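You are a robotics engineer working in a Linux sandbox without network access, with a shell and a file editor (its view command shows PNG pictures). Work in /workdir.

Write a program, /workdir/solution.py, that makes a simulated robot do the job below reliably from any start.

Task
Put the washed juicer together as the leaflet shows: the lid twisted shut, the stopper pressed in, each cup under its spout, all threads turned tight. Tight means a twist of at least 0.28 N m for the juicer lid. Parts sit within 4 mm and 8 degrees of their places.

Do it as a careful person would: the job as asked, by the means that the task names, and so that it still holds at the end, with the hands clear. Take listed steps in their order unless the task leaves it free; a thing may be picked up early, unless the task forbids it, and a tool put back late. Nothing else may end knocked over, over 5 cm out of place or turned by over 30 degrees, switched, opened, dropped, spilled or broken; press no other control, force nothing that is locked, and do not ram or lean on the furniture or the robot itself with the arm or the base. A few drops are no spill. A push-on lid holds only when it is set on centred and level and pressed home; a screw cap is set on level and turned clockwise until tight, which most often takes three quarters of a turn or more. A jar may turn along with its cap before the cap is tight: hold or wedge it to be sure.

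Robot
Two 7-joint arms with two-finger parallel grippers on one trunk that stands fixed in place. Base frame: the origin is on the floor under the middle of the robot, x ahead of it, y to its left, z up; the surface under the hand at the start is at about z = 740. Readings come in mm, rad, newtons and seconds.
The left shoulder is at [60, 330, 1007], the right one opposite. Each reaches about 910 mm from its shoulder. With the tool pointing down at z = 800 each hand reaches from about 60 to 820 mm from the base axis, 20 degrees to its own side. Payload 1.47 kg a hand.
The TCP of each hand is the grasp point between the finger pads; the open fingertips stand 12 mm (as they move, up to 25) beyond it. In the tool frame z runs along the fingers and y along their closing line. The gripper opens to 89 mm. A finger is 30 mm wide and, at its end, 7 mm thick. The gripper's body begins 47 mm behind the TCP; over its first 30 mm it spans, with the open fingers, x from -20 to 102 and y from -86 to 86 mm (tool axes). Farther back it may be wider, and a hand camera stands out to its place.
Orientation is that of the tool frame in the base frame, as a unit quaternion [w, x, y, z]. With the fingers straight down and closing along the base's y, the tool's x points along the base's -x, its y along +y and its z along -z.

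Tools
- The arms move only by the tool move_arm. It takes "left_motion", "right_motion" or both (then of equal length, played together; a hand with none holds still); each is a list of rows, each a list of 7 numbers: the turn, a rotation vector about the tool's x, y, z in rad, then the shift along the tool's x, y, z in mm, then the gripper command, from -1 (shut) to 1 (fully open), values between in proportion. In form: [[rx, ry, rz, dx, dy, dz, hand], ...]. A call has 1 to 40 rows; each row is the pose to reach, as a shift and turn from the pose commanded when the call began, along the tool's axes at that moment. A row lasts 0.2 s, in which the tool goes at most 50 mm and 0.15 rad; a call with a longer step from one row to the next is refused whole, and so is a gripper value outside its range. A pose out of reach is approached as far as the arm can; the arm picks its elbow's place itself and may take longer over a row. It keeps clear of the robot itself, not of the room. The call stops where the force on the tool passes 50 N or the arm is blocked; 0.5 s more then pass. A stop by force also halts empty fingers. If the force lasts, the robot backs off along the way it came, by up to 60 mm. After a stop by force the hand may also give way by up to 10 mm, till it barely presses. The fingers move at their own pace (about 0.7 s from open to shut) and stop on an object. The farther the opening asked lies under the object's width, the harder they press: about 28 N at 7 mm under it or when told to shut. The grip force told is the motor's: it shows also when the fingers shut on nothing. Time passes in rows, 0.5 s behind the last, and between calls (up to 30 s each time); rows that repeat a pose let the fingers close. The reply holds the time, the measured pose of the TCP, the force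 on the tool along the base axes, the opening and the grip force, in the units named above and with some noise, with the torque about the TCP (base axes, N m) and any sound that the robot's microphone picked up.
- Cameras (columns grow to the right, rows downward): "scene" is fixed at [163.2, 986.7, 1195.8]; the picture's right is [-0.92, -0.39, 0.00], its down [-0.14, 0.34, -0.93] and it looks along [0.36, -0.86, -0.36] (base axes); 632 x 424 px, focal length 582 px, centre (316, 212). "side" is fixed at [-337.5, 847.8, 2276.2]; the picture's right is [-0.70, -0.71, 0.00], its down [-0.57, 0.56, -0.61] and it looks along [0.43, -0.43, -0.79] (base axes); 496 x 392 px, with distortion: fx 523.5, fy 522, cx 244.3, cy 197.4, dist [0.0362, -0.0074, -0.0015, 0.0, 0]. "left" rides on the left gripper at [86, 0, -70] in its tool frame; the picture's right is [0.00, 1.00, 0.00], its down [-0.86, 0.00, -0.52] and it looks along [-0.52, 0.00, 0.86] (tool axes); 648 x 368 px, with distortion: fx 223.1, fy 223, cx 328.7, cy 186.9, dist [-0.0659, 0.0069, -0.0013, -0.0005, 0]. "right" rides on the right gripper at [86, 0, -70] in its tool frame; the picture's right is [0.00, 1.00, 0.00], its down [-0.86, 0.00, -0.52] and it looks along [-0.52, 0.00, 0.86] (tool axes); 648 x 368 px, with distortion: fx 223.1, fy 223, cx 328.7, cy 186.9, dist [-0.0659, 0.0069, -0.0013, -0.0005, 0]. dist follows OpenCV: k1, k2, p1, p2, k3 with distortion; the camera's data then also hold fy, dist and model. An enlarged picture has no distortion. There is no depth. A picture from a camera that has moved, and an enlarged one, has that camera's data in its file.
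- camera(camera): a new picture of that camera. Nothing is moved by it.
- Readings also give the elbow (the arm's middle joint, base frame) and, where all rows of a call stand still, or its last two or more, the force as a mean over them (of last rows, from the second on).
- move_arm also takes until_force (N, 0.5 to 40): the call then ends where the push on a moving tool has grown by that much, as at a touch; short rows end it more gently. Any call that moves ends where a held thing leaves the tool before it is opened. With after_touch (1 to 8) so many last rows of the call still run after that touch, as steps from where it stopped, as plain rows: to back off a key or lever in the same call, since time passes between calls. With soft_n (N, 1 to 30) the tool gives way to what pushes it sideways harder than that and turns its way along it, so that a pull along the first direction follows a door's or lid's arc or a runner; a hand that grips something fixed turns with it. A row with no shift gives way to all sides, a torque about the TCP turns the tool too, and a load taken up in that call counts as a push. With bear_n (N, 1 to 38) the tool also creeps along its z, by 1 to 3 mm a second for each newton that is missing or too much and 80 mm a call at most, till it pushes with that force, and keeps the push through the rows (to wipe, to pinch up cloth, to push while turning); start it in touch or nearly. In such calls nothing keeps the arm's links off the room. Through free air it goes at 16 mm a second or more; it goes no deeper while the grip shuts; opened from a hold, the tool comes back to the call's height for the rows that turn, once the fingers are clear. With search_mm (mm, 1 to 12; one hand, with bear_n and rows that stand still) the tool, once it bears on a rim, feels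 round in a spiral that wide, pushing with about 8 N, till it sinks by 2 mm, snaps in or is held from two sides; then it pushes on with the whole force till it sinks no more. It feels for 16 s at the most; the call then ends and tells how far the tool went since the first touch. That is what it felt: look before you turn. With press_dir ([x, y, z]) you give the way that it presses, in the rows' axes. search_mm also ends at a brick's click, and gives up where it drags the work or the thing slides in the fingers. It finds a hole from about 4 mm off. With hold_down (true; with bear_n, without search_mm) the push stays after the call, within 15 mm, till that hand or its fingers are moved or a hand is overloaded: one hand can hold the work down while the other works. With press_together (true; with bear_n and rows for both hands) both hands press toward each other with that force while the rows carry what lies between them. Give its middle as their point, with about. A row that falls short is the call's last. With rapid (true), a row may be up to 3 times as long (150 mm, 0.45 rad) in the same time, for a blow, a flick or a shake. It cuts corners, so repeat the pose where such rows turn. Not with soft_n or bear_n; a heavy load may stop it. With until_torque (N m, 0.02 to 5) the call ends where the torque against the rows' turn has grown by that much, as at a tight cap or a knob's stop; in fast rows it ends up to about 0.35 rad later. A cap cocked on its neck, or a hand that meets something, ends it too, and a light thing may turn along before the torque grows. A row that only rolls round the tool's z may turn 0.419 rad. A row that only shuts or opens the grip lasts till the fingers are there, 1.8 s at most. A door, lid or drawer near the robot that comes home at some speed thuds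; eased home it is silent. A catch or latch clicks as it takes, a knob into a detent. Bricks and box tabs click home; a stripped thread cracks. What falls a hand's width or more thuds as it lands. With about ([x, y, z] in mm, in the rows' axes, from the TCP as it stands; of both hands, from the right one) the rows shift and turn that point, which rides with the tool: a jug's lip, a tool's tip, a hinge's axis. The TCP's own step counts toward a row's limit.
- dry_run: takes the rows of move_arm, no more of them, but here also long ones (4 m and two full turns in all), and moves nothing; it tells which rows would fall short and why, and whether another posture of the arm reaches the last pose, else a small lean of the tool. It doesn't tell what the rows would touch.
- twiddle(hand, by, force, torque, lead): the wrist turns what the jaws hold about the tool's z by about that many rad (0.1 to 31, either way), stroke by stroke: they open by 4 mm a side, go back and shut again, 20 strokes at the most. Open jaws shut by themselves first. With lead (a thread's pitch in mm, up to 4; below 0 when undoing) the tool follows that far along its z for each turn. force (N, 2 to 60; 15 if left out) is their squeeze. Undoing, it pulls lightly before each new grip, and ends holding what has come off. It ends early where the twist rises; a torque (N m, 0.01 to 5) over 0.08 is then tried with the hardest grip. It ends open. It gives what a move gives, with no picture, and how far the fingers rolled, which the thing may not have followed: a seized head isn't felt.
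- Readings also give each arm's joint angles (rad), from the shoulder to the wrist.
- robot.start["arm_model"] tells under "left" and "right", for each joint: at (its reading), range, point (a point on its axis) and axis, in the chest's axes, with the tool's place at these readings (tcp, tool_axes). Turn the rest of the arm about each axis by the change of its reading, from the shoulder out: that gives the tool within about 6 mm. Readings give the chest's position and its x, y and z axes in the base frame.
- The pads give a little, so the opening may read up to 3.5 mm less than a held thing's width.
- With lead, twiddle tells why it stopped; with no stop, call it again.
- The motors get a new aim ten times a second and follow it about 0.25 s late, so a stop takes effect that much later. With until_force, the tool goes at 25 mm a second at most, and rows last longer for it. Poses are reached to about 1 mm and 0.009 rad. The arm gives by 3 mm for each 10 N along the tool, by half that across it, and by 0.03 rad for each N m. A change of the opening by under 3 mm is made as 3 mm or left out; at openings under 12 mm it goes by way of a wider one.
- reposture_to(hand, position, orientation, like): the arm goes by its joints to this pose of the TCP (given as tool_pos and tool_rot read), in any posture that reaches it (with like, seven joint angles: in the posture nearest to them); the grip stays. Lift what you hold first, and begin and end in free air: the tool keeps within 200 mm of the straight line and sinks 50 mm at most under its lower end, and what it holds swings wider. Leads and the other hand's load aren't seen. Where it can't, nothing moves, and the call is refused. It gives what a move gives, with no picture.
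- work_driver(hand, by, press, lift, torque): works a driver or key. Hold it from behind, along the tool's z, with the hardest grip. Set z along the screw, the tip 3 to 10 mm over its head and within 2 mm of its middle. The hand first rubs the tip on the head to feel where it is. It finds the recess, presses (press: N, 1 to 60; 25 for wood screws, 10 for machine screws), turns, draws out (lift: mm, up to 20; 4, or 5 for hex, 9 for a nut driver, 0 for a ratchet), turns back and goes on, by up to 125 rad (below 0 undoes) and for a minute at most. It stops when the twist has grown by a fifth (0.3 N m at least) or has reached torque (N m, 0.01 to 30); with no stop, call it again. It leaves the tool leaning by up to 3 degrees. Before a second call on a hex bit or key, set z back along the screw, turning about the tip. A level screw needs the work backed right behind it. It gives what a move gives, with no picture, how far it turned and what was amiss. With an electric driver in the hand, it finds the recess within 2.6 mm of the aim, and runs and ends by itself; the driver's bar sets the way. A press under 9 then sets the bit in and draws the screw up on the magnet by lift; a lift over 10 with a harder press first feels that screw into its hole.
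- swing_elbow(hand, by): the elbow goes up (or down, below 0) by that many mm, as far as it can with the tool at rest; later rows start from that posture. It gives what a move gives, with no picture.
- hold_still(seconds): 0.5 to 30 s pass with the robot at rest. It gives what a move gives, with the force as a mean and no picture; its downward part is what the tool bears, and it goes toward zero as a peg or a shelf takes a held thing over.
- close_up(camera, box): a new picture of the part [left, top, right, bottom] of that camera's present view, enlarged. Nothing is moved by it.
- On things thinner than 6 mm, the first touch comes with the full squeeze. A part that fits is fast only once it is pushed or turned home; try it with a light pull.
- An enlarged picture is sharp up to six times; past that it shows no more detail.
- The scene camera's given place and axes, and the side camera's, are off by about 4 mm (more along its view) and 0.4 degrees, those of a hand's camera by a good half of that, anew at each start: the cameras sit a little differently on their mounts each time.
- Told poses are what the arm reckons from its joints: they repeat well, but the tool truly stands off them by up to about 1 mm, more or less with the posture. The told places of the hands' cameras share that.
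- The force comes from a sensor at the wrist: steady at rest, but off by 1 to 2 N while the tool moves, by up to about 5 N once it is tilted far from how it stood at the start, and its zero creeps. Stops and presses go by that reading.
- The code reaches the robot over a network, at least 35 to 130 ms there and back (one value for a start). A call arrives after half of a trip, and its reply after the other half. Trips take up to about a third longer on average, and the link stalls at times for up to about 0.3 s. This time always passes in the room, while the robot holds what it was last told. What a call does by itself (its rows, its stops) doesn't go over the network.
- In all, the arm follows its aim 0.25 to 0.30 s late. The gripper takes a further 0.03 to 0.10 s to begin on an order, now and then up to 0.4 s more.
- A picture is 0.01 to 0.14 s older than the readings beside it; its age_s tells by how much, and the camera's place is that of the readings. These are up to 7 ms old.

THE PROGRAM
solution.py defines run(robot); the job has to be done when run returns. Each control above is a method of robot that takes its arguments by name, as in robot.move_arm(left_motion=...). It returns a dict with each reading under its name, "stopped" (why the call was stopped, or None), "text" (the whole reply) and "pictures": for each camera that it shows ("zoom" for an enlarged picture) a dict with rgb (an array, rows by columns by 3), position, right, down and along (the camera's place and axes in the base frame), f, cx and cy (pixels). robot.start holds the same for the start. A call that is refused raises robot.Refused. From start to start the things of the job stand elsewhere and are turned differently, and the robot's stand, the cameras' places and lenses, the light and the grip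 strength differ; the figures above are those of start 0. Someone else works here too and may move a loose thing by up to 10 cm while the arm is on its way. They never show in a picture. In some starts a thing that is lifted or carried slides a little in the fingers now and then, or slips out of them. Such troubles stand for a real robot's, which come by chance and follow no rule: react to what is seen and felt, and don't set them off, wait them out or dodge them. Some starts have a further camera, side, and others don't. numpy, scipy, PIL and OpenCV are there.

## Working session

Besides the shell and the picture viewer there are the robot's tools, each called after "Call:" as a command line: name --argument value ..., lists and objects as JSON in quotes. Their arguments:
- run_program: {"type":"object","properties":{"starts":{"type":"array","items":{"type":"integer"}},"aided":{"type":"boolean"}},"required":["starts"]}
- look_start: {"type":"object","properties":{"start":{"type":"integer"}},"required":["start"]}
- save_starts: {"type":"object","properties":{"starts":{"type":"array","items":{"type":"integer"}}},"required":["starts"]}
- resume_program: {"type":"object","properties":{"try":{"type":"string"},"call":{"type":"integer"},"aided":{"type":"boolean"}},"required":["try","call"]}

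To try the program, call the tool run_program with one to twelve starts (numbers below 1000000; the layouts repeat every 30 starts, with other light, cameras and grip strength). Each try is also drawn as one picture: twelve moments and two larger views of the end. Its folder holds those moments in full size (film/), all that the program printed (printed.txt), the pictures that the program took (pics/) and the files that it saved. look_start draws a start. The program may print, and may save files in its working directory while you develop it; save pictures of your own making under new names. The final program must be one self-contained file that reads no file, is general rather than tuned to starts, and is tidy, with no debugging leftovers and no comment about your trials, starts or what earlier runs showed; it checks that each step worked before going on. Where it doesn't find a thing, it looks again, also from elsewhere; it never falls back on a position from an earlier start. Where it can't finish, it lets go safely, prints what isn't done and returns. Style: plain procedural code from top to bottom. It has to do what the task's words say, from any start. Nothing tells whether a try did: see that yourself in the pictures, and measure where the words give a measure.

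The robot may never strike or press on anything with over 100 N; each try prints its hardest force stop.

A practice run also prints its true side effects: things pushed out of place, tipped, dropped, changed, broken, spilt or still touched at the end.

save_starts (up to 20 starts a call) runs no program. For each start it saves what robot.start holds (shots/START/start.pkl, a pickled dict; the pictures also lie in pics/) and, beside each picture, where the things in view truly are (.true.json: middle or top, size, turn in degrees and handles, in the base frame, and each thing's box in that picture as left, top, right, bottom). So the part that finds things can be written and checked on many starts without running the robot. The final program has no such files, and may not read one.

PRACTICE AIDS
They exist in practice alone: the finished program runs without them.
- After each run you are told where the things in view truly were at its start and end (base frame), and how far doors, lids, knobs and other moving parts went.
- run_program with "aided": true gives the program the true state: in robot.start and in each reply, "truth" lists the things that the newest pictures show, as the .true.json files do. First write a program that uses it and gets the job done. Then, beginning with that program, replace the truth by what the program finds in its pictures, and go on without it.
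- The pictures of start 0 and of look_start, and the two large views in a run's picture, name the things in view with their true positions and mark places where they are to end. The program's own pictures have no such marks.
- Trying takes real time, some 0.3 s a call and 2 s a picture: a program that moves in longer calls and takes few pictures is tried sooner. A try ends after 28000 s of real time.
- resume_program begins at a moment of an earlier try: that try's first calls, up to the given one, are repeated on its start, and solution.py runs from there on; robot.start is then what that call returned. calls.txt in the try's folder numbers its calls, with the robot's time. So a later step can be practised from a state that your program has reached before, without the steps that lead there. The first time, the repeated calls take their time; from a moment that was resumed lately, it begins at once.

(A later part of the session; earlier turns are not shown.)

View /workdir/m.png

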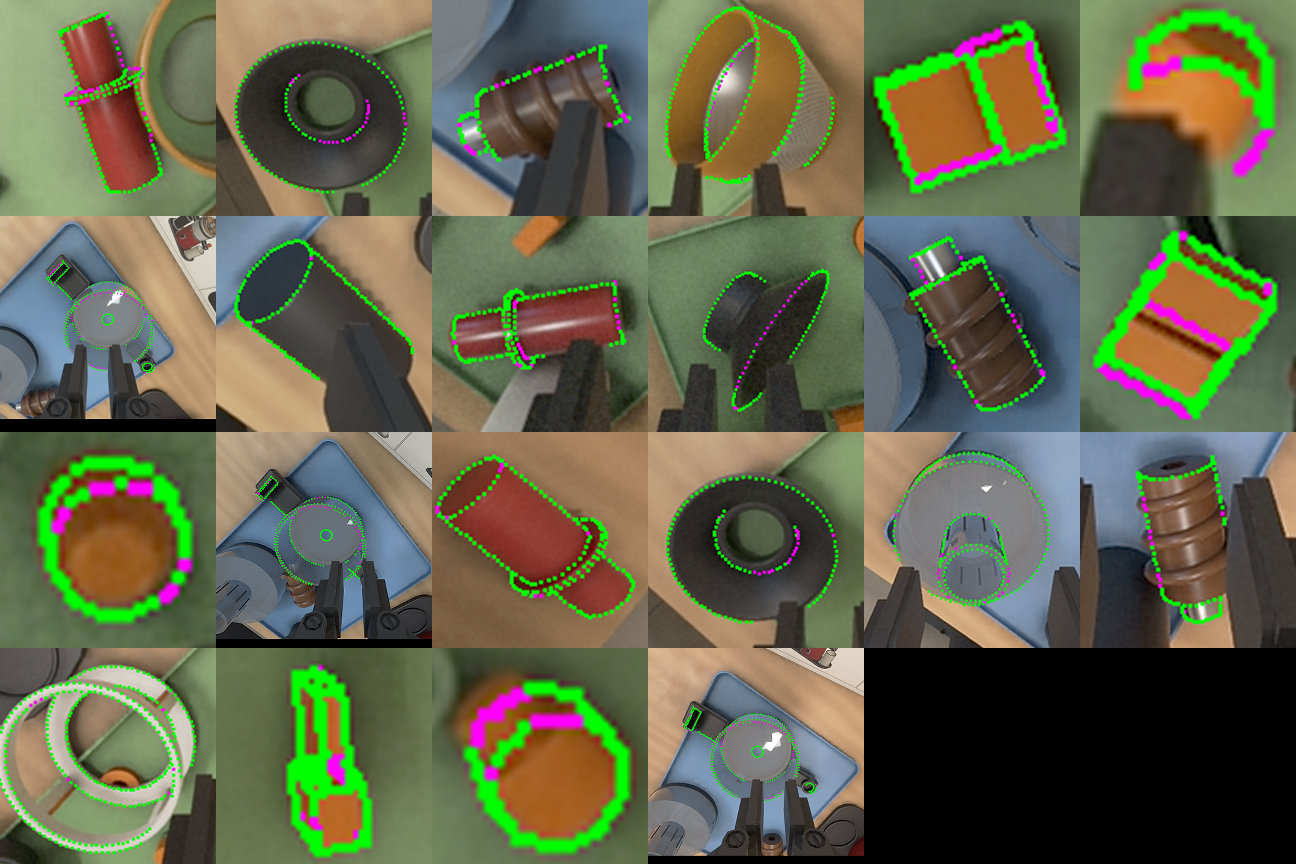

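```bash
cd /workdir && ls && wc -l src/*.py src_v1/*.py && cat build.sh && cat src/a_base.py src/b_parts.py
```

```text
__pycache__
build.sh
core.py
dev.py
dropdata.py
e1.py
e2.py
ed.py
ev.sh
fall.py
fstat.py
kin.py
lib.py
lst.py
lst2.py
lst3.py
m.png
m2.png
m_left.png
m_right.png
mont.py
mounts.pkl
pics
pt.sh
runs
shots
show.py
solution.py
src
src_v1
start0
stub.py
t1.py
t10.py
t11.py
t2.py
t3.py
t4.py
t5.py
t6.py
t7.py
t8.py
t9.py
tools.py
tplan.py
truthlib.py
tune.pkl
tune.py
vt.py
   116 src/a_base.py
   230 src/b_parts.py
   191 src/c_plan.py
   163 src/d_move.py
   298 src/e_see.py
   151 src/f_find.py
   280 src/g_job.py
   116 src_v1/a_base.py
   178 src_v1/b_parts.py
   191 src_v1/c_plan.py
   163 src_v1/d_move.py
   249 src_v1/e_see.py
   155 src_v1/f_find.py
   280 src_v1/g_job.py
  2761 total
cd /workdir; cat src/*.py > core.py
"""Put a slow juicer together in the order of its leaflet.

Lengths are in mm and angles in degrees unless a name says otherwise. A pose is
a 4 x 4 matrix. A part's frame lies in the middle of its foot with z up; the
motor's x points away from its switch and its y towards the pulp side.
"""
import functools
import itertools

import cv2
import numpy as np
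from scipy.optimize import least_squares
from scipy.spatial.transform import Rotation

HANDS = ("left", "right")
OTHER = {"left": "right", "right": "left"}
SIDE = {"left": 1, "right": -1}
UP = np.array([0.0, 0.0, 1.0])
FULL_OPENING = 89.0
TABLE = 740.0
TRAY_FLOOR = 4.0
TIGHT = 0.39
LONGEST_STRETCH = 640.0
CAMERA_PLACE = np.array([86.0, 0.0, -70.0])
CAMERA_AXES = np.array([[0.0, 1.0, 0.0], [-0.855, 0.0, -0.518], [-0.518, 0.0, 0.855]]).T
# Colours next to the worktop's: log red/green, log blue/green and log brightness, then the spread of each.
COLOURS = {"black": (-0.27, 0.36, -1.15, 0.12, 0.14, 0.65), "grey": (-0.26, 0.33, -0.28, 0.12, 0.14, 0.5),
           "white": (-0.26, 0.33, 0.4, 0.12, 0.14, 0.5), "orange": (0.44, -0.65, -0.95, 0.16, 0.33, 0.8),
           "amber": (0.11, -0.35, -0.55, 0.13, 0.3, 0.55), "brown": (0.12, 0.06, -1.35, 0.14, 0.16, 0.7),
           "red": (0.8, 0.29, -1.0, 0.3, 0.17, 0.65), "pitch": (-0.27, 0.35, -2.6, 0.14, 0.16, 0.6)}
GOOD_MARK = 0.33
FAIR_MARK = 0.23
RANDOM = np.random.default_rng(0)
REST_JOINTS = np.array([0.0, -0.8, 0.0, 2.2, 0.0, 1.7, 0.0])

# What is known at the moment: filled by run() and kept up to date by every step.
world = {}


class Setback(Exception):
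    """A step did not work out; the message says how."""


class Refusal(Setback):
    """The robot refused a call, and nothing has moved."""


# ---------------------------------------------------------------- geometry

def unit(vector):
    return vector / np.linalg.norm(vector, axis=-1, keepdims=True)


def wrap(angle):
    return (angle + 180.0) % 360.0 - 180.0


def rotation(vector):
    return Rotation.from_rotvec(vector, degrees=True).as_matrix()


def frame(place=(0, 0, 0), axes=np.eye(3)):
    pose = np.eye(4)
    pose[:3, :3], pose[:3, 3] = axes, place
    return pose


def upright(place=(0, 0, 0), yaw=0.0):
    cos, sin = np.cos(np.radians(yaw)), np.sin(np.radians(yaw))
    return frame(place, [[cos, -sin, 0], [sin, cos, 0], [0, 0, 1]])


def shifted(pose, shift):
    return frame(pose[:3, 3] + shift, pose[:3, :3])


def at_height(pose, z):
    return shifted(pose, UP * (z - pose[2, 3]))


def nudged(pose, change):
    """The pose shifted along and turned about its own axes; several changes give several poses."""
    step = np.zeros((*change.shape[:-1], 4, 4))
    step[..., :3, :3], step[..., :3, 3], step[..., 3, 3] = rotation(change[..., 3:]), change[..., :3], 1
    return pose @ step


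def carried(pose, points):
    return np.asarray(points) @ pose[:3, :3].T + pose[:3, 3]


def inverse(pose):
    return np.linalg.inv(pose)


def bearing(vector):
    return np.degrees(np.arctan2(vector[1], vector[0]))


def yaw_of(pose):
    return bearing(pose[:3, 0])


def lean_of(pose):
    return np.degrees(np.arccos(min(1.0, abs(pose[2, 2]))))


def apart(first, second):
    return np.linalg.norm(first[:3, 3] - second[:3, 3])


def pointing(heading, tilt):
    """Tool axes: fingers down but tilted towards the heading, where the camera is."""
    return rotation(UP * heading) @ rotation([0, -tilt, 0]) @ np.diag([1.0, -1.0, -1.0])


# ---------------------------------------------------------------- the parts

def path(corners, facing=0, spacing=2.5):
    """Edge points along a chain of corners, as rows of place, tangent and the side they are seen from.

    With facing 1 an anticlockwise chain counts only where its outside faces the camera, with -1 only elsewhere.
    """
    rows = []
    for start, end in itertools.pairwise(np.array(corners, float)):
        count, along = max(1, round(np.linalg.norm(end - start) / spacing)), unit(end - start)
        rows += [(*(start + (end - start) * (k + 0.5) / count), *along, *(facing * np.cross(along, UP)))
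                 for k in range(count)]
    return np.array(rows)


def outline(corners, z, facing=0, spacing=2.5):
    return path([(*corner, z) for corner in (*corners, corners[0])], facing, spacing)


def arc(radius, angles, x=0.0, y=0.0):
    return np.c_[x + radius * np.cos(np.radians(angles)), y + radius * np.sin(np.radians(angles))]


def ring(radius, z, facing=0, x=0.0, y=0.0):
    count = int(np.clip(radius * 2, 32, 90))
    return outline(arc(radius / np.cos(np.pi / count), np.arange(count) * 360 / count, x, y), z, facing, 100)


def oblong(half_x, half_y, x=0.0, y=0.0):
    return np.array([(1, 1), (-1, 1), (-1, -1), (1, -1)]) * (half_x, half_y) + (x, y)


def tube(inner, outer, bottom, top, x=0.0, y=0.0):
    return (x, y, inner, outer, bottom, top)


def spots(radius, z, count=8, x=0.0, y=0.0):
    return np.c_[arc(radius, np.arange(count) * 360 / count, x, y), np.full(count, z)]


def box(half_x, half_y, bottom, top):
    corners = oblong(half_x, half_y)
    return [*(outline(corners, z, 0, 1.5) for z in (bottom, top)), *(path([(*at, bottom), (*at, top)], 0, 1.5) for at in corners)]


def on_its_side(tilt, colour, painted, *profile):
    """How a round part with this profile of radii and heights looks when it has toppled, and at what tilt it rests."""
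    radii, heights = np.transpose(profile)
    return dict(rests=[(tilt, 0)], rings=[(*corner, 0) for corner in profile], lines=[],
                flanks=[(*low, *high) for low, high in itertools.pairwise(profile) if high[1] > low[1] + 5],
                paint=[(colour, np.vstack([spots(np.interp(z, heights, radii), z, 12) for z in painted]))])


QUARTER = np.linspace(0, 90, 6)
PLATE = np.vstack([arc(32, QUARTER, 34, 113), arc(32, QUARTER + 90, -34, 113),
                   arc(50, QUARTER + 180, -16, -95), arc(50, QUARTER + 270, 16, -95)])
THREAD = np.arange(0, 361, 6)
CUP = dict(body=[tube(27, 29, 0, 100)], rings=[(26.5, 100, 0), (29, 99.5, -1), (29, 0.5, 1)], flanks=[(29, 4, 29, 96)],
           entry=14, push=3, grip=dict(width=58, low=62, gap=14))

# body: tubes that fill the part; opaque: those that hide things, if not all do.
# rings (radius, z, facing), flanks (two corners of the profile) and lines: the edges that pictures show.
# cradle: how much of it the tray's holder hides. paint: a colour and places where it shows.
# seat: the part's place on the motor; entry: where it starts to go in.
PARTS = {
    "motor": dict(
        body=[tube(0, 61, 10, 105), tube(0, 57, 105, 125), tube(0, 49, 125, 131), tube(0, 5, 131, 170),
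              tube(0, 64, 0, 9, y=80), tube(0, 64, 0, 9, y=-80)],
        rings=[(50, 130, -1), (50, 125, 1), (58, 124.5, 0)], symmetry=360,
        lines=[outline(PLATE, 9.5, -1, 5), outline(PLATE, 0, 1, 5), outline(arc(5.3, np.arange(6) * 60), 170, 0, 1.3),
               ring(32.5, 13, 0, y=105), ring(32.5, 13, 0, y=-105)],
        paint=[("red", spots(57, 122)), ("black", spots(35, 131)), ("orange", spots(2, 129, x=-55))],
        alike=(0, 180)),
    "black cup": dict(CUP, seat=(0, 105, 10), paint=[("pitch", np.r_[spots(10, 100), spots(20, 100)])],
                      fallen=on_its_side(90, "black", (20, 50, 80), (29, 0.5), (29, 99.5))),
    "white cup": dict(CUP, seat=(0, -105, 10), paint=[("grey", np.r_[spots(20, 100), spots(27.7, 100)])],
                      fallen=on_its_side(90, "white", (20, 50, 80), (29, 0.5), (29, 99.5))),
    "bowl": dict(
        body=[tube(55, 58, 0, 66), tube(0, 17, 10, 24, y=72), tube(0, 17, 10, 24, y=-72),
              tube(0, 15, 10, 36, y=99), tube(0, 12, 10, 36, y=-98)],
        opaque=[tube(10, 57, 0, 7), *(tube(0, 16, 10, 23, y=y) for y in (70, 80, 90, 99)),
                *(tube(0, 11, 10, 23, y=-y) for y in (65, 75, 85, 95, 104)),
                tube(8, 11, 10, 35, y=-98), *(tube(0, 5.5, 10, 35, x, 99) for x in (-11, -4, 4, 11))],
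        rings=[(58.4, 8, 0), (58.3, 66, 0), (55, 66.3, 0), (9, 12, 0)],
        lines=[ring(11.5, 36, -1, y=-98), ring(7.5, 36, 0, y=-98), outline(oblong(16.7, 6.3, y=99), 36, -1, 2),
               outline(oblong(14.7, 4.5, y=99), 36, 0, 2),
               *(path([(side * half, y - side * 14, 24), (side * half, y + side * 14, 24)], -1, 2)
                 for half, y in ((16, 76), (11, -76)) for side in (1, -1))],
        paint=[("black", np.r_[spots(8, 24, 4, y=82), spots(6, 24, 4, y=-80)])],
        seat=(0, 0, 125), entry=170, push=8, twist=4, symmetry=360, alike=(0, 180),
        grip=dict(wall=56.5, width=4, low=42, gap=16, tilts=(0,), headings=(-30, -15, 0, 15, 30))),
    "seal": dict(
        body=[tube(7.5, 16, 0, 9)], rings=[(7.5, 9, 0), (16, 9, 0)], paint=[("orange", spots(12, 9))],
        seat=(0, 0, 137), entry=170, push=25, grip=dict(width=32, low=1, gap=12)),
    "stopper": dict(
        body=[tube(0, 7, 0, 9), tube(0, 11, 9, 26)], opaque=[tube(0, 7, 0, 9), tube(0, 11, 10, 24)],
        rings=[(11, 24.5, -1), (10.8, 10, 1), (6.8, 1.5, 1)], flanks=[(11, 11, 11, 23)],
        paint=[("orange", np.r_[spots(3, 26, 4), spots(8, 26)])],
        fallen=on_its_side(90, "orange", (14, 20), (6.8, 0.5), (6.8, 9), (11, 9.5), (11, 25.3)),
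        seat=(0, -98, 152), entry=161, push=28, held_down=True, snaps=True, grip=dict(width=22, low=12, gap=12)),
    "gate": dict(
        body=[tube(0, 6, 0, 36, x=x) for x in (-7, 0, 7)], opaque=[tube(0, 6, 22, 34, x=x) for x in (-7, 0, 7)],
        lines=[outline(oblong(12.6, 5.6), 35.3, -1, 1.3), outline(oblong(12.6, 5.6), 22.7, 1, 1.3),
               outline(oblong(12.8, 2.8), 0.3, 1, 1.3),
               *(path([(x, y, 1), (x, y, 21)], 0, 2) for x, y in oblong(12.8, 2.8))], cradle=13,
        paint=[("orange", [(*corner, 36) for corner in (*oblong(10, 3), *oblong(3, 3))])],
        fallen=dict(rests=[(90, 0), (90, 90)], lines=box(12.8, 5.8, 22.3, 35.7) + box(12.8, 2.8, 0.3, 22), cradle=-np.inf,
                    paint=[("orange", [(*at, z) for z in (26, 32) for at in (*oblong(7, 6), *oblong(13, 2))])]),
        seat=(0, 99, 149), entry=161, push=8, symmetry=180, held_down=True,
        grip=dict(width=12, across=26, low=22, gap=12, headings=(0, 90, 180, 270))),
    "cage": dict(
        body=[tube(50, 54, 55, 65), tube(41, 54, 0, 4)],
        rings=[(54.4, 64.7, 0), (50, 63.7, 0), (54.4, 3.8, 0), (40.4, 3.8, 0)],
        lines=[path([(x, y, 10), (x, y, 50)], 0, 4) for x, y in (*oblong(51, 3.5), *oblong(3.5, 51))],
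        paint=[("white", np.r_[spots(52, 65), spots(47, 4)]),
               ("orange", [(51 * side, 5.5 * side, z) for side in (1, -1) for z in (15, 25, 35, 45)])], alike=(0, 90),
        fallen=dict(rests=[(90, 0)], lines=[], paint=[("white", np.r_[spots(54, 60, 24), spots(54, 2, 24)])]),
        seat=(0, 0, 137), entry=191, push=6, symmetry=180,
        grip=dict(wall=52, width=5, low=55.5, gap=14,
                  headings=(30, 45, 60, 120, 135, 150, 210, 225, 240, 300, 315, 330))),
    "strainer": dict(
        body=[tube(46, 48, 48, 76), tube(40, 44, 30, 48), tube(35, 39, 15, 30), tube(31, 34, 0, 15)],
        rings=[(46, 76, 0), (48.5, 76, -1), (46, 47, -1), (48.5, 46, 1), (29.5, 7.5, 0)],
        paint=[("amber", np.r_[spots(47, 76, 12), spots(45.5, 66, 12)])],
        fallen=on_its_side(69, "amber", (53, 68), (31, 0), (33, 7.5), (47, 45.9), (48.5, 46), (48.5, 76)),
        seat=(0, 0, 137), entry=202, push=6, grip=dict(wall=46.5, width=4, low=66.5, gap=14)),
    "auger": dict(
        body=[tube(0, 24, 8, 62), tube(0, 19, 0, 66), tube(0, 10, 66, 81)], opaque=[tube(0, 19, 0, 66), tube(0, 10, 66, 80)],
        rings=[(10, 80.3, 0), (19, 66, 0)],
        lines=[path(np.c_[arc(25, -90 - THREAD), 62 - THREAD * 17 / 360]), path([(0, -19, 64), (0, -25, 63)], 0, 0.6)],
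        paint=[("brown", spots(16, 66, 12))],
        fallen=on_its_side(86, "brown", (10, 25, 40, 55), (19, 0.5), (19, 66), (10, 66.1), (10, 80.5)),
        seat=(0, 0, 146), entry=170, push=8, twist=33, symmetry=360, grip=dict(width=20, low=67.5, gap=14)),
    "lid": dict(
        body=[tube(0, 61.5, 0, 53), tube(18.5, 22, 53, 108)], opaque=[tube(24, 59, 49, 52), tube(58, 61, 2, 50)],
        rings=[(62.5, 51.7, 0), (19, 108, 0), (22.5, 108, 0), (62.6, 10.5, 1), (62, 1.5, 1), (22.5, 52, 1)],
        flanks=[(22.3, 58, 22.3, 104)],
        paint=[("grey", np.r_[spots(36, 53), spots(52, 53)])],
        seat=(0, 0, 181), entry=191, push=5, thread=5, grip=dict(width=44, low=58, gap=14)),
    "hopper": dict(
        body=[tube(18.5, 26.5, 0, 21), tube(28, 37, 21, 31), tube(38, 48, 31, 42)],
        opaque=[tube(20, 26, 0, 17), tube(28, 34, 17, 25), tube(35, 41, 25, 32), tube(42, 47, 32, 39)],
        rings=[(49.8, 41.3, 0), (24, 19.5, 0), (19.3, 18, 0)], paint=[("black", np.r_[spots(30, 24), spots(43, 37)])],
        fallen=on_its_side(61, "black", (8, 30, 38), (26.5, 0), (26.5, 17), (49.8, 41.3)),
        seat=(0, 0, 273), entry=289, push=8, grip=dict(funnel=(48, 41), width=4, gap=16, tilts=(45,))),
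    "pusher": dict(
        body=[tube(0, 17, 0, 56), tube(0, 22, 56, 60), tube(0, 13, 60, 92)],
        opaque=[tube(0, 17, 0, 56), tube(0, 22, 57, 59), tube(0, 13, 60, 88)],
        rings=[(22, 59.5, -1), (22, 57, 1), (13.4, 89, 0), (17, 0.3, 1)], 
        flanks=[(13, 63, 13, 86), (17.2, 3, 17.2, 54)],
        paint=[("red", np.r_[spots(7, 92, 4), spots(18, 60)])],
        fallen=on_its_side(85, "red", (15, 40, 75), (17.1, 0.5), (17.1, 56), (22, 57), (22, 59.5), (13, 60), (13, 91)),
        seat=(0, 0, 238), entry=295, push=6, grip=dict(width=26, low=65, gap=12)),
}
ORDER = list(PARTS)[1:]
UNDER_LID = ("seal", "cage", "strainer", "auger")


def height_of(name):
    return max(piece[5] for piece in PARTS[name]["body"])


def radius_of(name):
    return max(np.hypot(piece[0], piece[1]) + piece[3] for piece in PARTS[name]["body"])


def girth(name):
    return max(outer for x, y, _, outer, *_ in PARTS[name]["body"] if abs(x) + abs(y) == 0)


def floor_under(name):
    return world["table"] + (0 if name == "motor" else TRAY_FLOOR)


def looks_of(name, fallen):
    return {**PARTS[name], **PARTS[name].get("fallen", {})} if fallen else PARTS[name]


@functools.cache
def edges_of(name, fallen=False):
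    looks = looks_of(name, fallen)
    return np.vstack([ring(*each) for each in looks.get("rings", [])] + looks.get("lines", []))


@functools.cache
def hull_of(name):
    """Points on the outside of a part."""
    return np.vstack([spots(outer, z, 24, x, y) for x, y, _, outer, *ends in PARTS[name]["body"] for z in ends])


def middle_of(name, pose):
    return carried(pose, UP * height_of(name) / 2)


def lowest(name, pose):
    return carried(pose, hull_of(name))[:, 2].min()


def toppled(pose):
    return pose[2, 2] < 0.8


def seat_of(name):
    """Where a part belongs; the spouts' parts go with the bowl, which has some play on the motor."""
    base = world["poses"]["motor"]
    if PARTS[name].get("held_down") and "bowl" in world["fitted"]:
        base = pose_of("bowl") @ inverse(frame(PARTS["bowl"]["seat"]))
    return base @ frame(PARTS[name]["seat"])


def pose_of(name):
    """Where a part is; fitted parts ride on the motor."""
    if name in world["fitted"]:
        return world["poses"]["motor"] @ world["fitted"][name]
    return world["poses"][name]


def columns(without=()):
    """The things around as rows of x, y, inner radius, outer radius and top."""
    rows = [(*point[:2], 0, 60, np.inf) for point in world["pressing"].values()]
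    for name in set(world["poses"]) - set(without):
        pose = pose_of(name)
        for x, y, inner, outer, bottom, top in PARTS[name]["body"]:
            rise = outer * np.sin(np.radians(lean_of(pose)))
            for z in (bottom, (bottom + top) / 2, top) if toppled(pose) else (top,):
                place = carried(pose, (x, y, z))
                rows.append((place[0], place[1], inner * (not toppled(pose)), outer, place[2] + rise))
    return np.array(rows).reshape(-1, 5)
```

```bash
cd /workdir && cat src/c_plan.py src/d_move.py
```

```text
# ---------------------------------------------------------------- reach, room and grips

def shoulder(hand):
    return np.array([60.0, 330.0 * SIDE[hand], 1007.0])


def azimuth(hand, place):
    return bearing(place[:2] - shoulder(hand)[:2])


def fingertip(opening):
    """How far the fingertips stand beyond the TCP."""
    return np.sqrt(55.0 ** 2 - (opening / 2 - 9) ** 2) - 30.0


def gripper_points(opening):
    """Points on the outside of the gripper and the wrist, in the tool frame."""
    tip, half, knuckle = fingertip(opening), opening / 2, 56 + 0.36 * opening
    slices = [(tip, half, half + 7), (tip - 9, half, half + 8), (tip - 18, half, half + 14),
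              (tip - 30, half, half + 14), (tip - 45, half, half + 24), (-45, half, knuckle), (-65, half, knuckle)]
    points = [(x, side * y, z) for z, near, far in slices for y in np.linspace(near, far, 4)
              for x in (-15, 0, 15) for side in (-1, 1)]
    for xs, y, zs in (((-25, 0, 30), 52, (-47, -80)), ((-58,), 40, (-80, -120)), ((60, 85, 110), 25, (-60, -95)),
                      ((-60, 0, 60), 55, (-160, -250))):
        points += list(itertools.product(xs, np.linspace(-y, y, 5), zs))
    return np.array(points)


def room(points, things):
    """The least gap between these points and the things."""
    away = np.hypot(points[:, :1] - things[:, 0], points[:, 1:2] - things[:, 1])
    beside = np.maximum(np.where(things[:, 2] > 0, things[:, 2] - away, -np.inf), away - things[:, 3])
    return np.maximum(beside, points[:, 2:] - things[:, 4]).min(initial=np.inf)


def arm_shape(hand, pose):
    """The distance from shoulder to wrist and the forearm's direction, with the elbow up."""
    along = pose[:3, 2]
    flange = pose[:3, 3] - 247 * along - shoulder(hand)
    forearm = unit(flange)
    for _ in range(3):
        wrist = flange - 76 * unit(forearm - along * (forearm @ along))
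        stretch = np.linalg.norm(wrist)
        cosine = (stretch ** 2 + 351.0 ** 2 - 298.0 ** 2) / (2 * 351.0 * stretch)
        dip = np.arccos(np.clip(cosine, -1, 1)) + 0.22
        forearm = unit(wrist) * np.cos(dip) - unit(UP - wrist * wrist[2] / stretch ** 2) * np.sin(dip)
    return stretch, forearm


def strain(hand, pose):
    """How awkward a tool pose is for the arm; infinite if it is out of reach."""
    stretch, forearm = arm_shape(hand, pose)
    bend = np.degrees(np.arccos(forearm @ pose[:3, 2]))
    bent_back = pose[:3, 2] @ unit(UP - forearm * forearm[2])
    roll = abs(wrap(yaw_of(pose) - azimuth(hand, pose[:3, 3])))
    if not 230 < stretch < LONGEST_STRETCH or not 15 < bend < 130 or roll > 135 or bent_back > 0.15:
        return np.inf
    return ((max(0, stretch - 605) / 30) ** 2 + (max(0, 320 - stretch) / 60) ** 2
            + (max(0, 35 - bend) / 12) ** 2 + (roll / 90) ** 4 + (roll / 120) ** 2)


def within_reach(hand, pose):
    """The pose, drawn towards the shoulder at the same height if it is too far out."""
    for _ in range(3):
        excess = max(0.0, arm_shape(hand, pose)[0] - LONGEST_STRETCH)
        pose = shifted(pose, unit((shoulder(hand) - pose[:3, 3]) * (1, 1, 0)) * excess)
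    return pose


def arm_places(hand, joints):
    """The tool's pose and the elbow's place at these joint angles."""
    arm, poses = world["arms"][hand], [frame(UP * shoulder(hand)[2])]
    turns = rotation(np.degrees(joints - arm["at"])[:, None] * arm["axis"])
    for point, turn in zip(np.array(arm["point"]), turns):
        poses.append(poses[-1] @ frame(point - turn @ point, turn))
    return poses[-1] @ frame(arm["tcp"], np.transpose(arm["tool_axes"])), carried(poses[3], arm["point"][3])


def posture(hand, pose, joints):
    """Joint angles near these that reach the pose with the elbow up and not out towards a wall."""
    def misfit(trial):
        reached, elbow = arm_places(hand, trial)
        outward = SIDE[hand] * (elbow - shoulder(hand))[1]
        return np.r_[(reached - pose)[:3].ravel() * np.tile((40, 40, 40, 0.3), 3), trial - joints,
                     trial[[0, 2, 4]] * (0.2, 0.9, 0.2), max(0, outward - 10) / 25]

    low, high = np.transpose(world["arms"][hand]["range"])
    return least_squares(misfit, np.clip(joints, low + 0.1, high - 0.1), bounds=(low + 0.05, high - 0.05), xtol=1e-3).x


def grasp_in_part(name, tilt, side):
    """The tool's pose in the part's frame for a grip with heading 0."""
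    grip = PARTS[name]["grip"]
    axes = pointing(0, tilt)
    tip = fingertip(grip["width"])
    cos, sin = np.cos(np.radians(tilt)), np.sin(np.radians(tilt))
    if "funnel" in grip:
        radius, z = grip["funnel"]
        axes = axes @ rotation(UP * 90 * side)
        return frame(np.array([-radius, 0, z]) + axes[:, 2] * (20 - tip), axes)
    if "wall" in grip:
        low = grip["low"] - 14 * sin
        corner = (-15 * cos + (height_of(name) - low) * sin / cos / 2, side * grip["wall"], low)
    else:
        corner = (-max(15 * cos - 25 * sin, 4), 0, grip["low"])
    return frame(corner - axes @ (-15, 0, tip), axes)


def grip_depth(name):
    """How far a part can slide before it leaves the fingers."""
    return height_of(name) - PARTS[name]["grip"].get("low", height_of(name) - 20)


def passing_height(name, place):
    """The height at which a part's foot passes over all that stands around a place."""
    things = columns(without=[name])
    near = np.hypot(*(things[:, :2] - place[:2]).T) < things[:, 3] + radius_of(name) + 25
    return things[near, 4].max(initial=world["table"] + 25) + 12


def rim_point(name):
    """Where the free hand holds the bowl down while this part goes into its spout."""
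    return carried(pose_of("bowl"), (0, -56.5 * np.sign(PARTS[name]["seat"][1]), height_of("bowl")))


def end_cost(hand, name, pose, grasp, opening, things, wanted):
    """The cost of holding a part at this pose and straight above it."""
    tool_pose = pose @ grasp
    cost = strain(hand, tool_pose)
    if cost < np.inf:
        cost += strain(hand, at_height(pose, passing_height(name, pose[:3, 3])) @ grasp)
    if cost < np.inf:
        gap = room(carried(tool_pose, gripper_points(opening)), things)
        cost += np.inf if gap < wanted - 8 else (max(0, wanted - gap) / 3) ** 2
    return cost


def plan_grip(name, hands=HANDS):
    """The best hand, its grasp in the part's frame, the part's width there and its turn on the seat."""
    part, grip = PARTS[name], PARTS[name]["grip"]
    source, seat = world["poses"][name], seat_of(name)
    if "symmetry" not in part:
        source = upright(source[:3, 3], 0)
    things = at_seat = columns(without=[name])
    if part.get("held_down"):
        at_seat = np.vstack([things, [*rim_point(name)[:2], 0, 70, np.inf]])
    if "wall" in grip:
        at_seat = things[:0]
    if apart(source, seat) < 20:
        things = at_seat
    headings = grip.get("headings", range(0, 360, 15))
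    turns = range(0, 360, part.get("symmetry", 15))
    sides = (1, -1) if "wall" in grip or "funnel" in grip else (1,)
    best = (np.inf, None)
    for hand, tilt, side in itertools.product(hands, grip.get("tilts", range(0, 51, 5)), sides):
        base = tilt / 6.0 + (tilt / 20.0) ** 2 + 2 * (SIDE[hand] * (source[1, 3] - seat[1, 3]) < 0)
        if SIDE[hand] * part["seat"][1] < 0 or base > best[0]:
            continue
        level = grasp_in_part(name, tilt, side)
        setting = {}
        for heading in headings:
            crosswise = "across" in grip and heading % 180 == 90
            width = grip["across"] if crosswise else grip["width"]
            grasp = upright(yaw=heading) @ level
            taking = base + 3 * crosswise + end_cost(hand, name, source, grasp, width + grip["gap"], things, 12)
            for turn in turns if taking < best[0] else ():
                key = (heading + turn) % 360
                if key not in setting:
                    setting[key] = end_cost(hand, name, seat, upright(yaw=key) @ level, width + 8, at_seat, 8)
                if taking + setting[key] < best[0]:
                    in_part = inverse(world["poses"][name]) @ source @ grasp
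                    best = (taking + setting[key], dict(hand=hand, grasp=in_part, width=width, cost=taking + setting[key],
                                                        turn=turn + yaw_of(world["poses"][name]) - yaw_of(source)))
    return best[1]


def view_pose(hand, target, axes, distance):
    """A reachable tool pose near these axes from which the hand's camera looks at the target."""
    outward = upright(yaw=azimuth(hand, target))[:3, 1]
    things, points = columns(), gripper_points(FULL_OPENING)
    options = []
    for extra in range(-30, 61, 5):
        tilted = rotation(-outward * extra) @ axes
        for away in range(int(distance), 500, 20):
            pose = frame(target - tilted @ (CAMERA_PLACE + CAMERA_AXES[:, 2] * away), tilted)
            if room(carried(pose, points), things) > 25:
                break
        options.append((strain(hand, pose) + abs(extra) / 8 + (away - distance) / 60, extra, pose))
    return within_reach(hand, min(options, key=lambda option: option[:2])[2])


# ---------------------------------------------------------------- moving

def call(control, **arguments):
    try:
        reply = getattr(world["robot"], control)(**arguments)
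    except world["robot"].Refused as refusal:
        raise Refusal(f"{control} was refused: {refusal}") from refusal
    if "left_tool_pos" in reply:
        world["reading"] = reply
        world["snapped"] |= "heard: snap" in reply["text"]
    return reply


def tool(hand):
    w, x, y, z = world["reading"][hand + "_tool_rot"]
    return frame(world["reading"][hand + "_tool_pos"], Rotation.from_quat([x, y, z, w]).as_matrix())


def joints_of(hand):
    return np.array(world["reading"][hand + "_joint angles"])


def opening(hand):
    return world["reading"][hand + "_opening"]


def check_hold(hand, reply):
    name = world["holding"][hand]
    if name and ("left the tool" in reply["text"] or opening(hand) < world["asked"][hand] + 1):
        world["holding"][hand] = None
        del world["poses"][name]
        raise Setback("it slipped out of the fingers")
    return reply


def check_arrival(hand, reply, goal):
    if reply["stopped"] or apart(tool(hand), goal) > 15:
        raise Setback(f"the {hand} arm did not get where it was sent")


def play(hand, poses, **options):
    """Send the tool through these poses in one call."""
    back = inverse(tool(hand))
    command = 2 * world["asked"][hand] / FULL_OPENING - 1
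    rows = [[*Rotation.from_matrix((back @ pose)[:3, :3]).as_rotvec(), *(back @ pose)[:3, 3], command] for pose in poses]
    return check_hold(hand, call("move_arm", **{hand + "_motion": np.array(rows).tolist()}, **options))


def between(hand, start, goal, step):
    """Poses on the straight way; the tool rolls the way round that keeps its camera outward."""
    rolls = [azimuth(hand, pose[:3, 3]) + wrap(yaw_of(pose) - azimuth(hand, pose[:3, 3])) for pose in (start, goal)]
    first, last = (rotation(-UP * roll) @ pose[:3, :3] for roll, pose in zip(rolls, (start, goal)))
    lean = Rotation.from_matrix(last @ first.T).as_rotvec(degrees=True)
    count = int(max(apart(start, goal) / step, (abs(rolls[1] - rolls[0]) + np.linalg.norm(lean)) / 7.5)) + 1
    return [frame(start[:3, 3] + (goal[:3, 3] - start[:3, 3]) * part,
                  rotation(UP * (rolls[0] + (rolls[1] - rolls[0]) * part)) @ rotation(lean * part) @ first)
            for part in np.arange(1, count + 1) / count]


def reposture(hand, goal, joints):
    x, y, z, w = Rotation.from_matrix(goal[:3, :3]).as_quat()
    reply = call("reposture_to", hand=hand, position=goal[:3, 3].tolist(), orientation=[w, x, y, z], like=joints.tolist())
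    check_arrival(hand, check_hold(hand, reply), goal)


def follow(hand, poses):
    for first in range(0, len(poses), 40):
        piece = poses[first:first + 40]
        check_arrival(hand, play(hand, piece), piece[-1])


def follow_by_joints(hand, poses):
    """Follow poses in short joint moves; on a long way the elbow would otherwise wander off to the side."""
    for piece in np.array_split(poses, (len(poses) + 3) // 4):
        try:
            reposture(hand, piece[-1], posture(hand, piece[-1], joints_of(hand)))
        except Refusal:
            follow(hand, piece)


def move(hand, goal, step=38.0, exact=False):
    """Go straight to a pose through free air."""
    follow(hand, between(hand, tool(hand), goal, step))
    for _ in range(2):
        if exact and apart(tool(hand), goal) > 0.3:
            play(hand, between(hand, tool(hand), goal, step))


def slide_way(hand):
    """The direction in the tool frame in which a held part would slide: down along the pads and out of them."""
    return unit(unit(tool(hand)[2, :3] * (-1, 0, -1)) + UP)


def hand_points(hand):
    """Points on the gripper and on what it holds, with room for that to slide, in the tool frame."""
    name, points = world["holding"][hand], gripper_points(opening(hand))
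    if not name:
        return points
    hull = carried(world["load"], hull_of(name))
    return np.vstack([points, hull, hull + slide_way(hand) * min(grip_depth(name) - 6, 25)])


def travel(hand, goal):
    """Go to a pose over all that stands on the way."""
    start, points, things = tool(hand), hand_points(hand), columns(without=[world["holding"][hand]])
    solid = things[np.isfinite(things[:, 4])] * (1, 1, 0, 1, 1)
    height = min(start[2, 3], goal[2, 3])
    for pose in [start] + between(hand, start, goal, 30):
        while room(carried(at_height(pose, height), points), solid) < 14:
            height += 5
    corners = [start, at_height(start, max(height, start[2, 3])), at_height(goal, max(height, goal[2, 3])), goal]
    for leg, (first, last) in enumerate(itertools.pairwise(corners)):
        poses = [within_reach(hand, pose) for pose in between(hand, first, last, 38.0)]
        if leg == 1 and len(poses) > 2:
            follow_by_joints(hand, poses)
        elif not np.allclose(first, last, atol=0.01):
            follow(hand, poses)


def set_grip(hand, width):
    world["asked"][hand] = width
    play(hand, [tool(hand)])
    return opening(hand)


def rest(hand):
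    """Draw the empty hand back out of the other one's way, into its usual posture."""
    goal = frame((260, 375 * SIDE[hand], 1130), pointing(0, 0))
    facing_back = abs(wrap(yaw_of(tool(hand)) - azimuth(hand, tool(hand)[:3, 3]))) > 140
    if apart(tool(hand), goal) > 20 and not facing_back:
        travel(hand, goal)
    if np.abs(joints_of(hand) - REST_JOINTS).max() > 0.9:
        reposture(hand, goal, REST_JOINTS)


def load_on(hand):
    """The force and the torque on the tool, read while it stands still."""
    reply = call("hold_still", seconds=0.5)
    return np.array(reply[hand + "_mean force"]), np.array(reply[hand + "_ft_torque"])


def feel_way(hand, shift, step, force):
    """Shift the tool in short steps until something pushes back; tells whether something did."""
    goal = shifted(tool(hand), shift)
    poses = between(hand, tool(hand), goal, step)
    return any(play(hand, poses[first:first + 40], until_force=force)["stopped"] for first in range(0, len(poses), 40))


def bear(hand, poses, force, **options):
    """Go through these poses while pushing straight down."""
    return play(hand, poses, bear_n=force, press_dir=(-tool(hand)[2, :3]).tolist(), **options)


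def unload(hand, free):
    """Give way until the force on the tool is what it was in free air."""
    for _ in range(5):
        force = load_on(hand)[0] - free
        if np.linalg.norm(force) < 2.0:
            return
        along = tool(hand)[:3, 2]
        play(hand, [shifted(tool(hand), 0.17 * (force + along * (force @ along)))])
```

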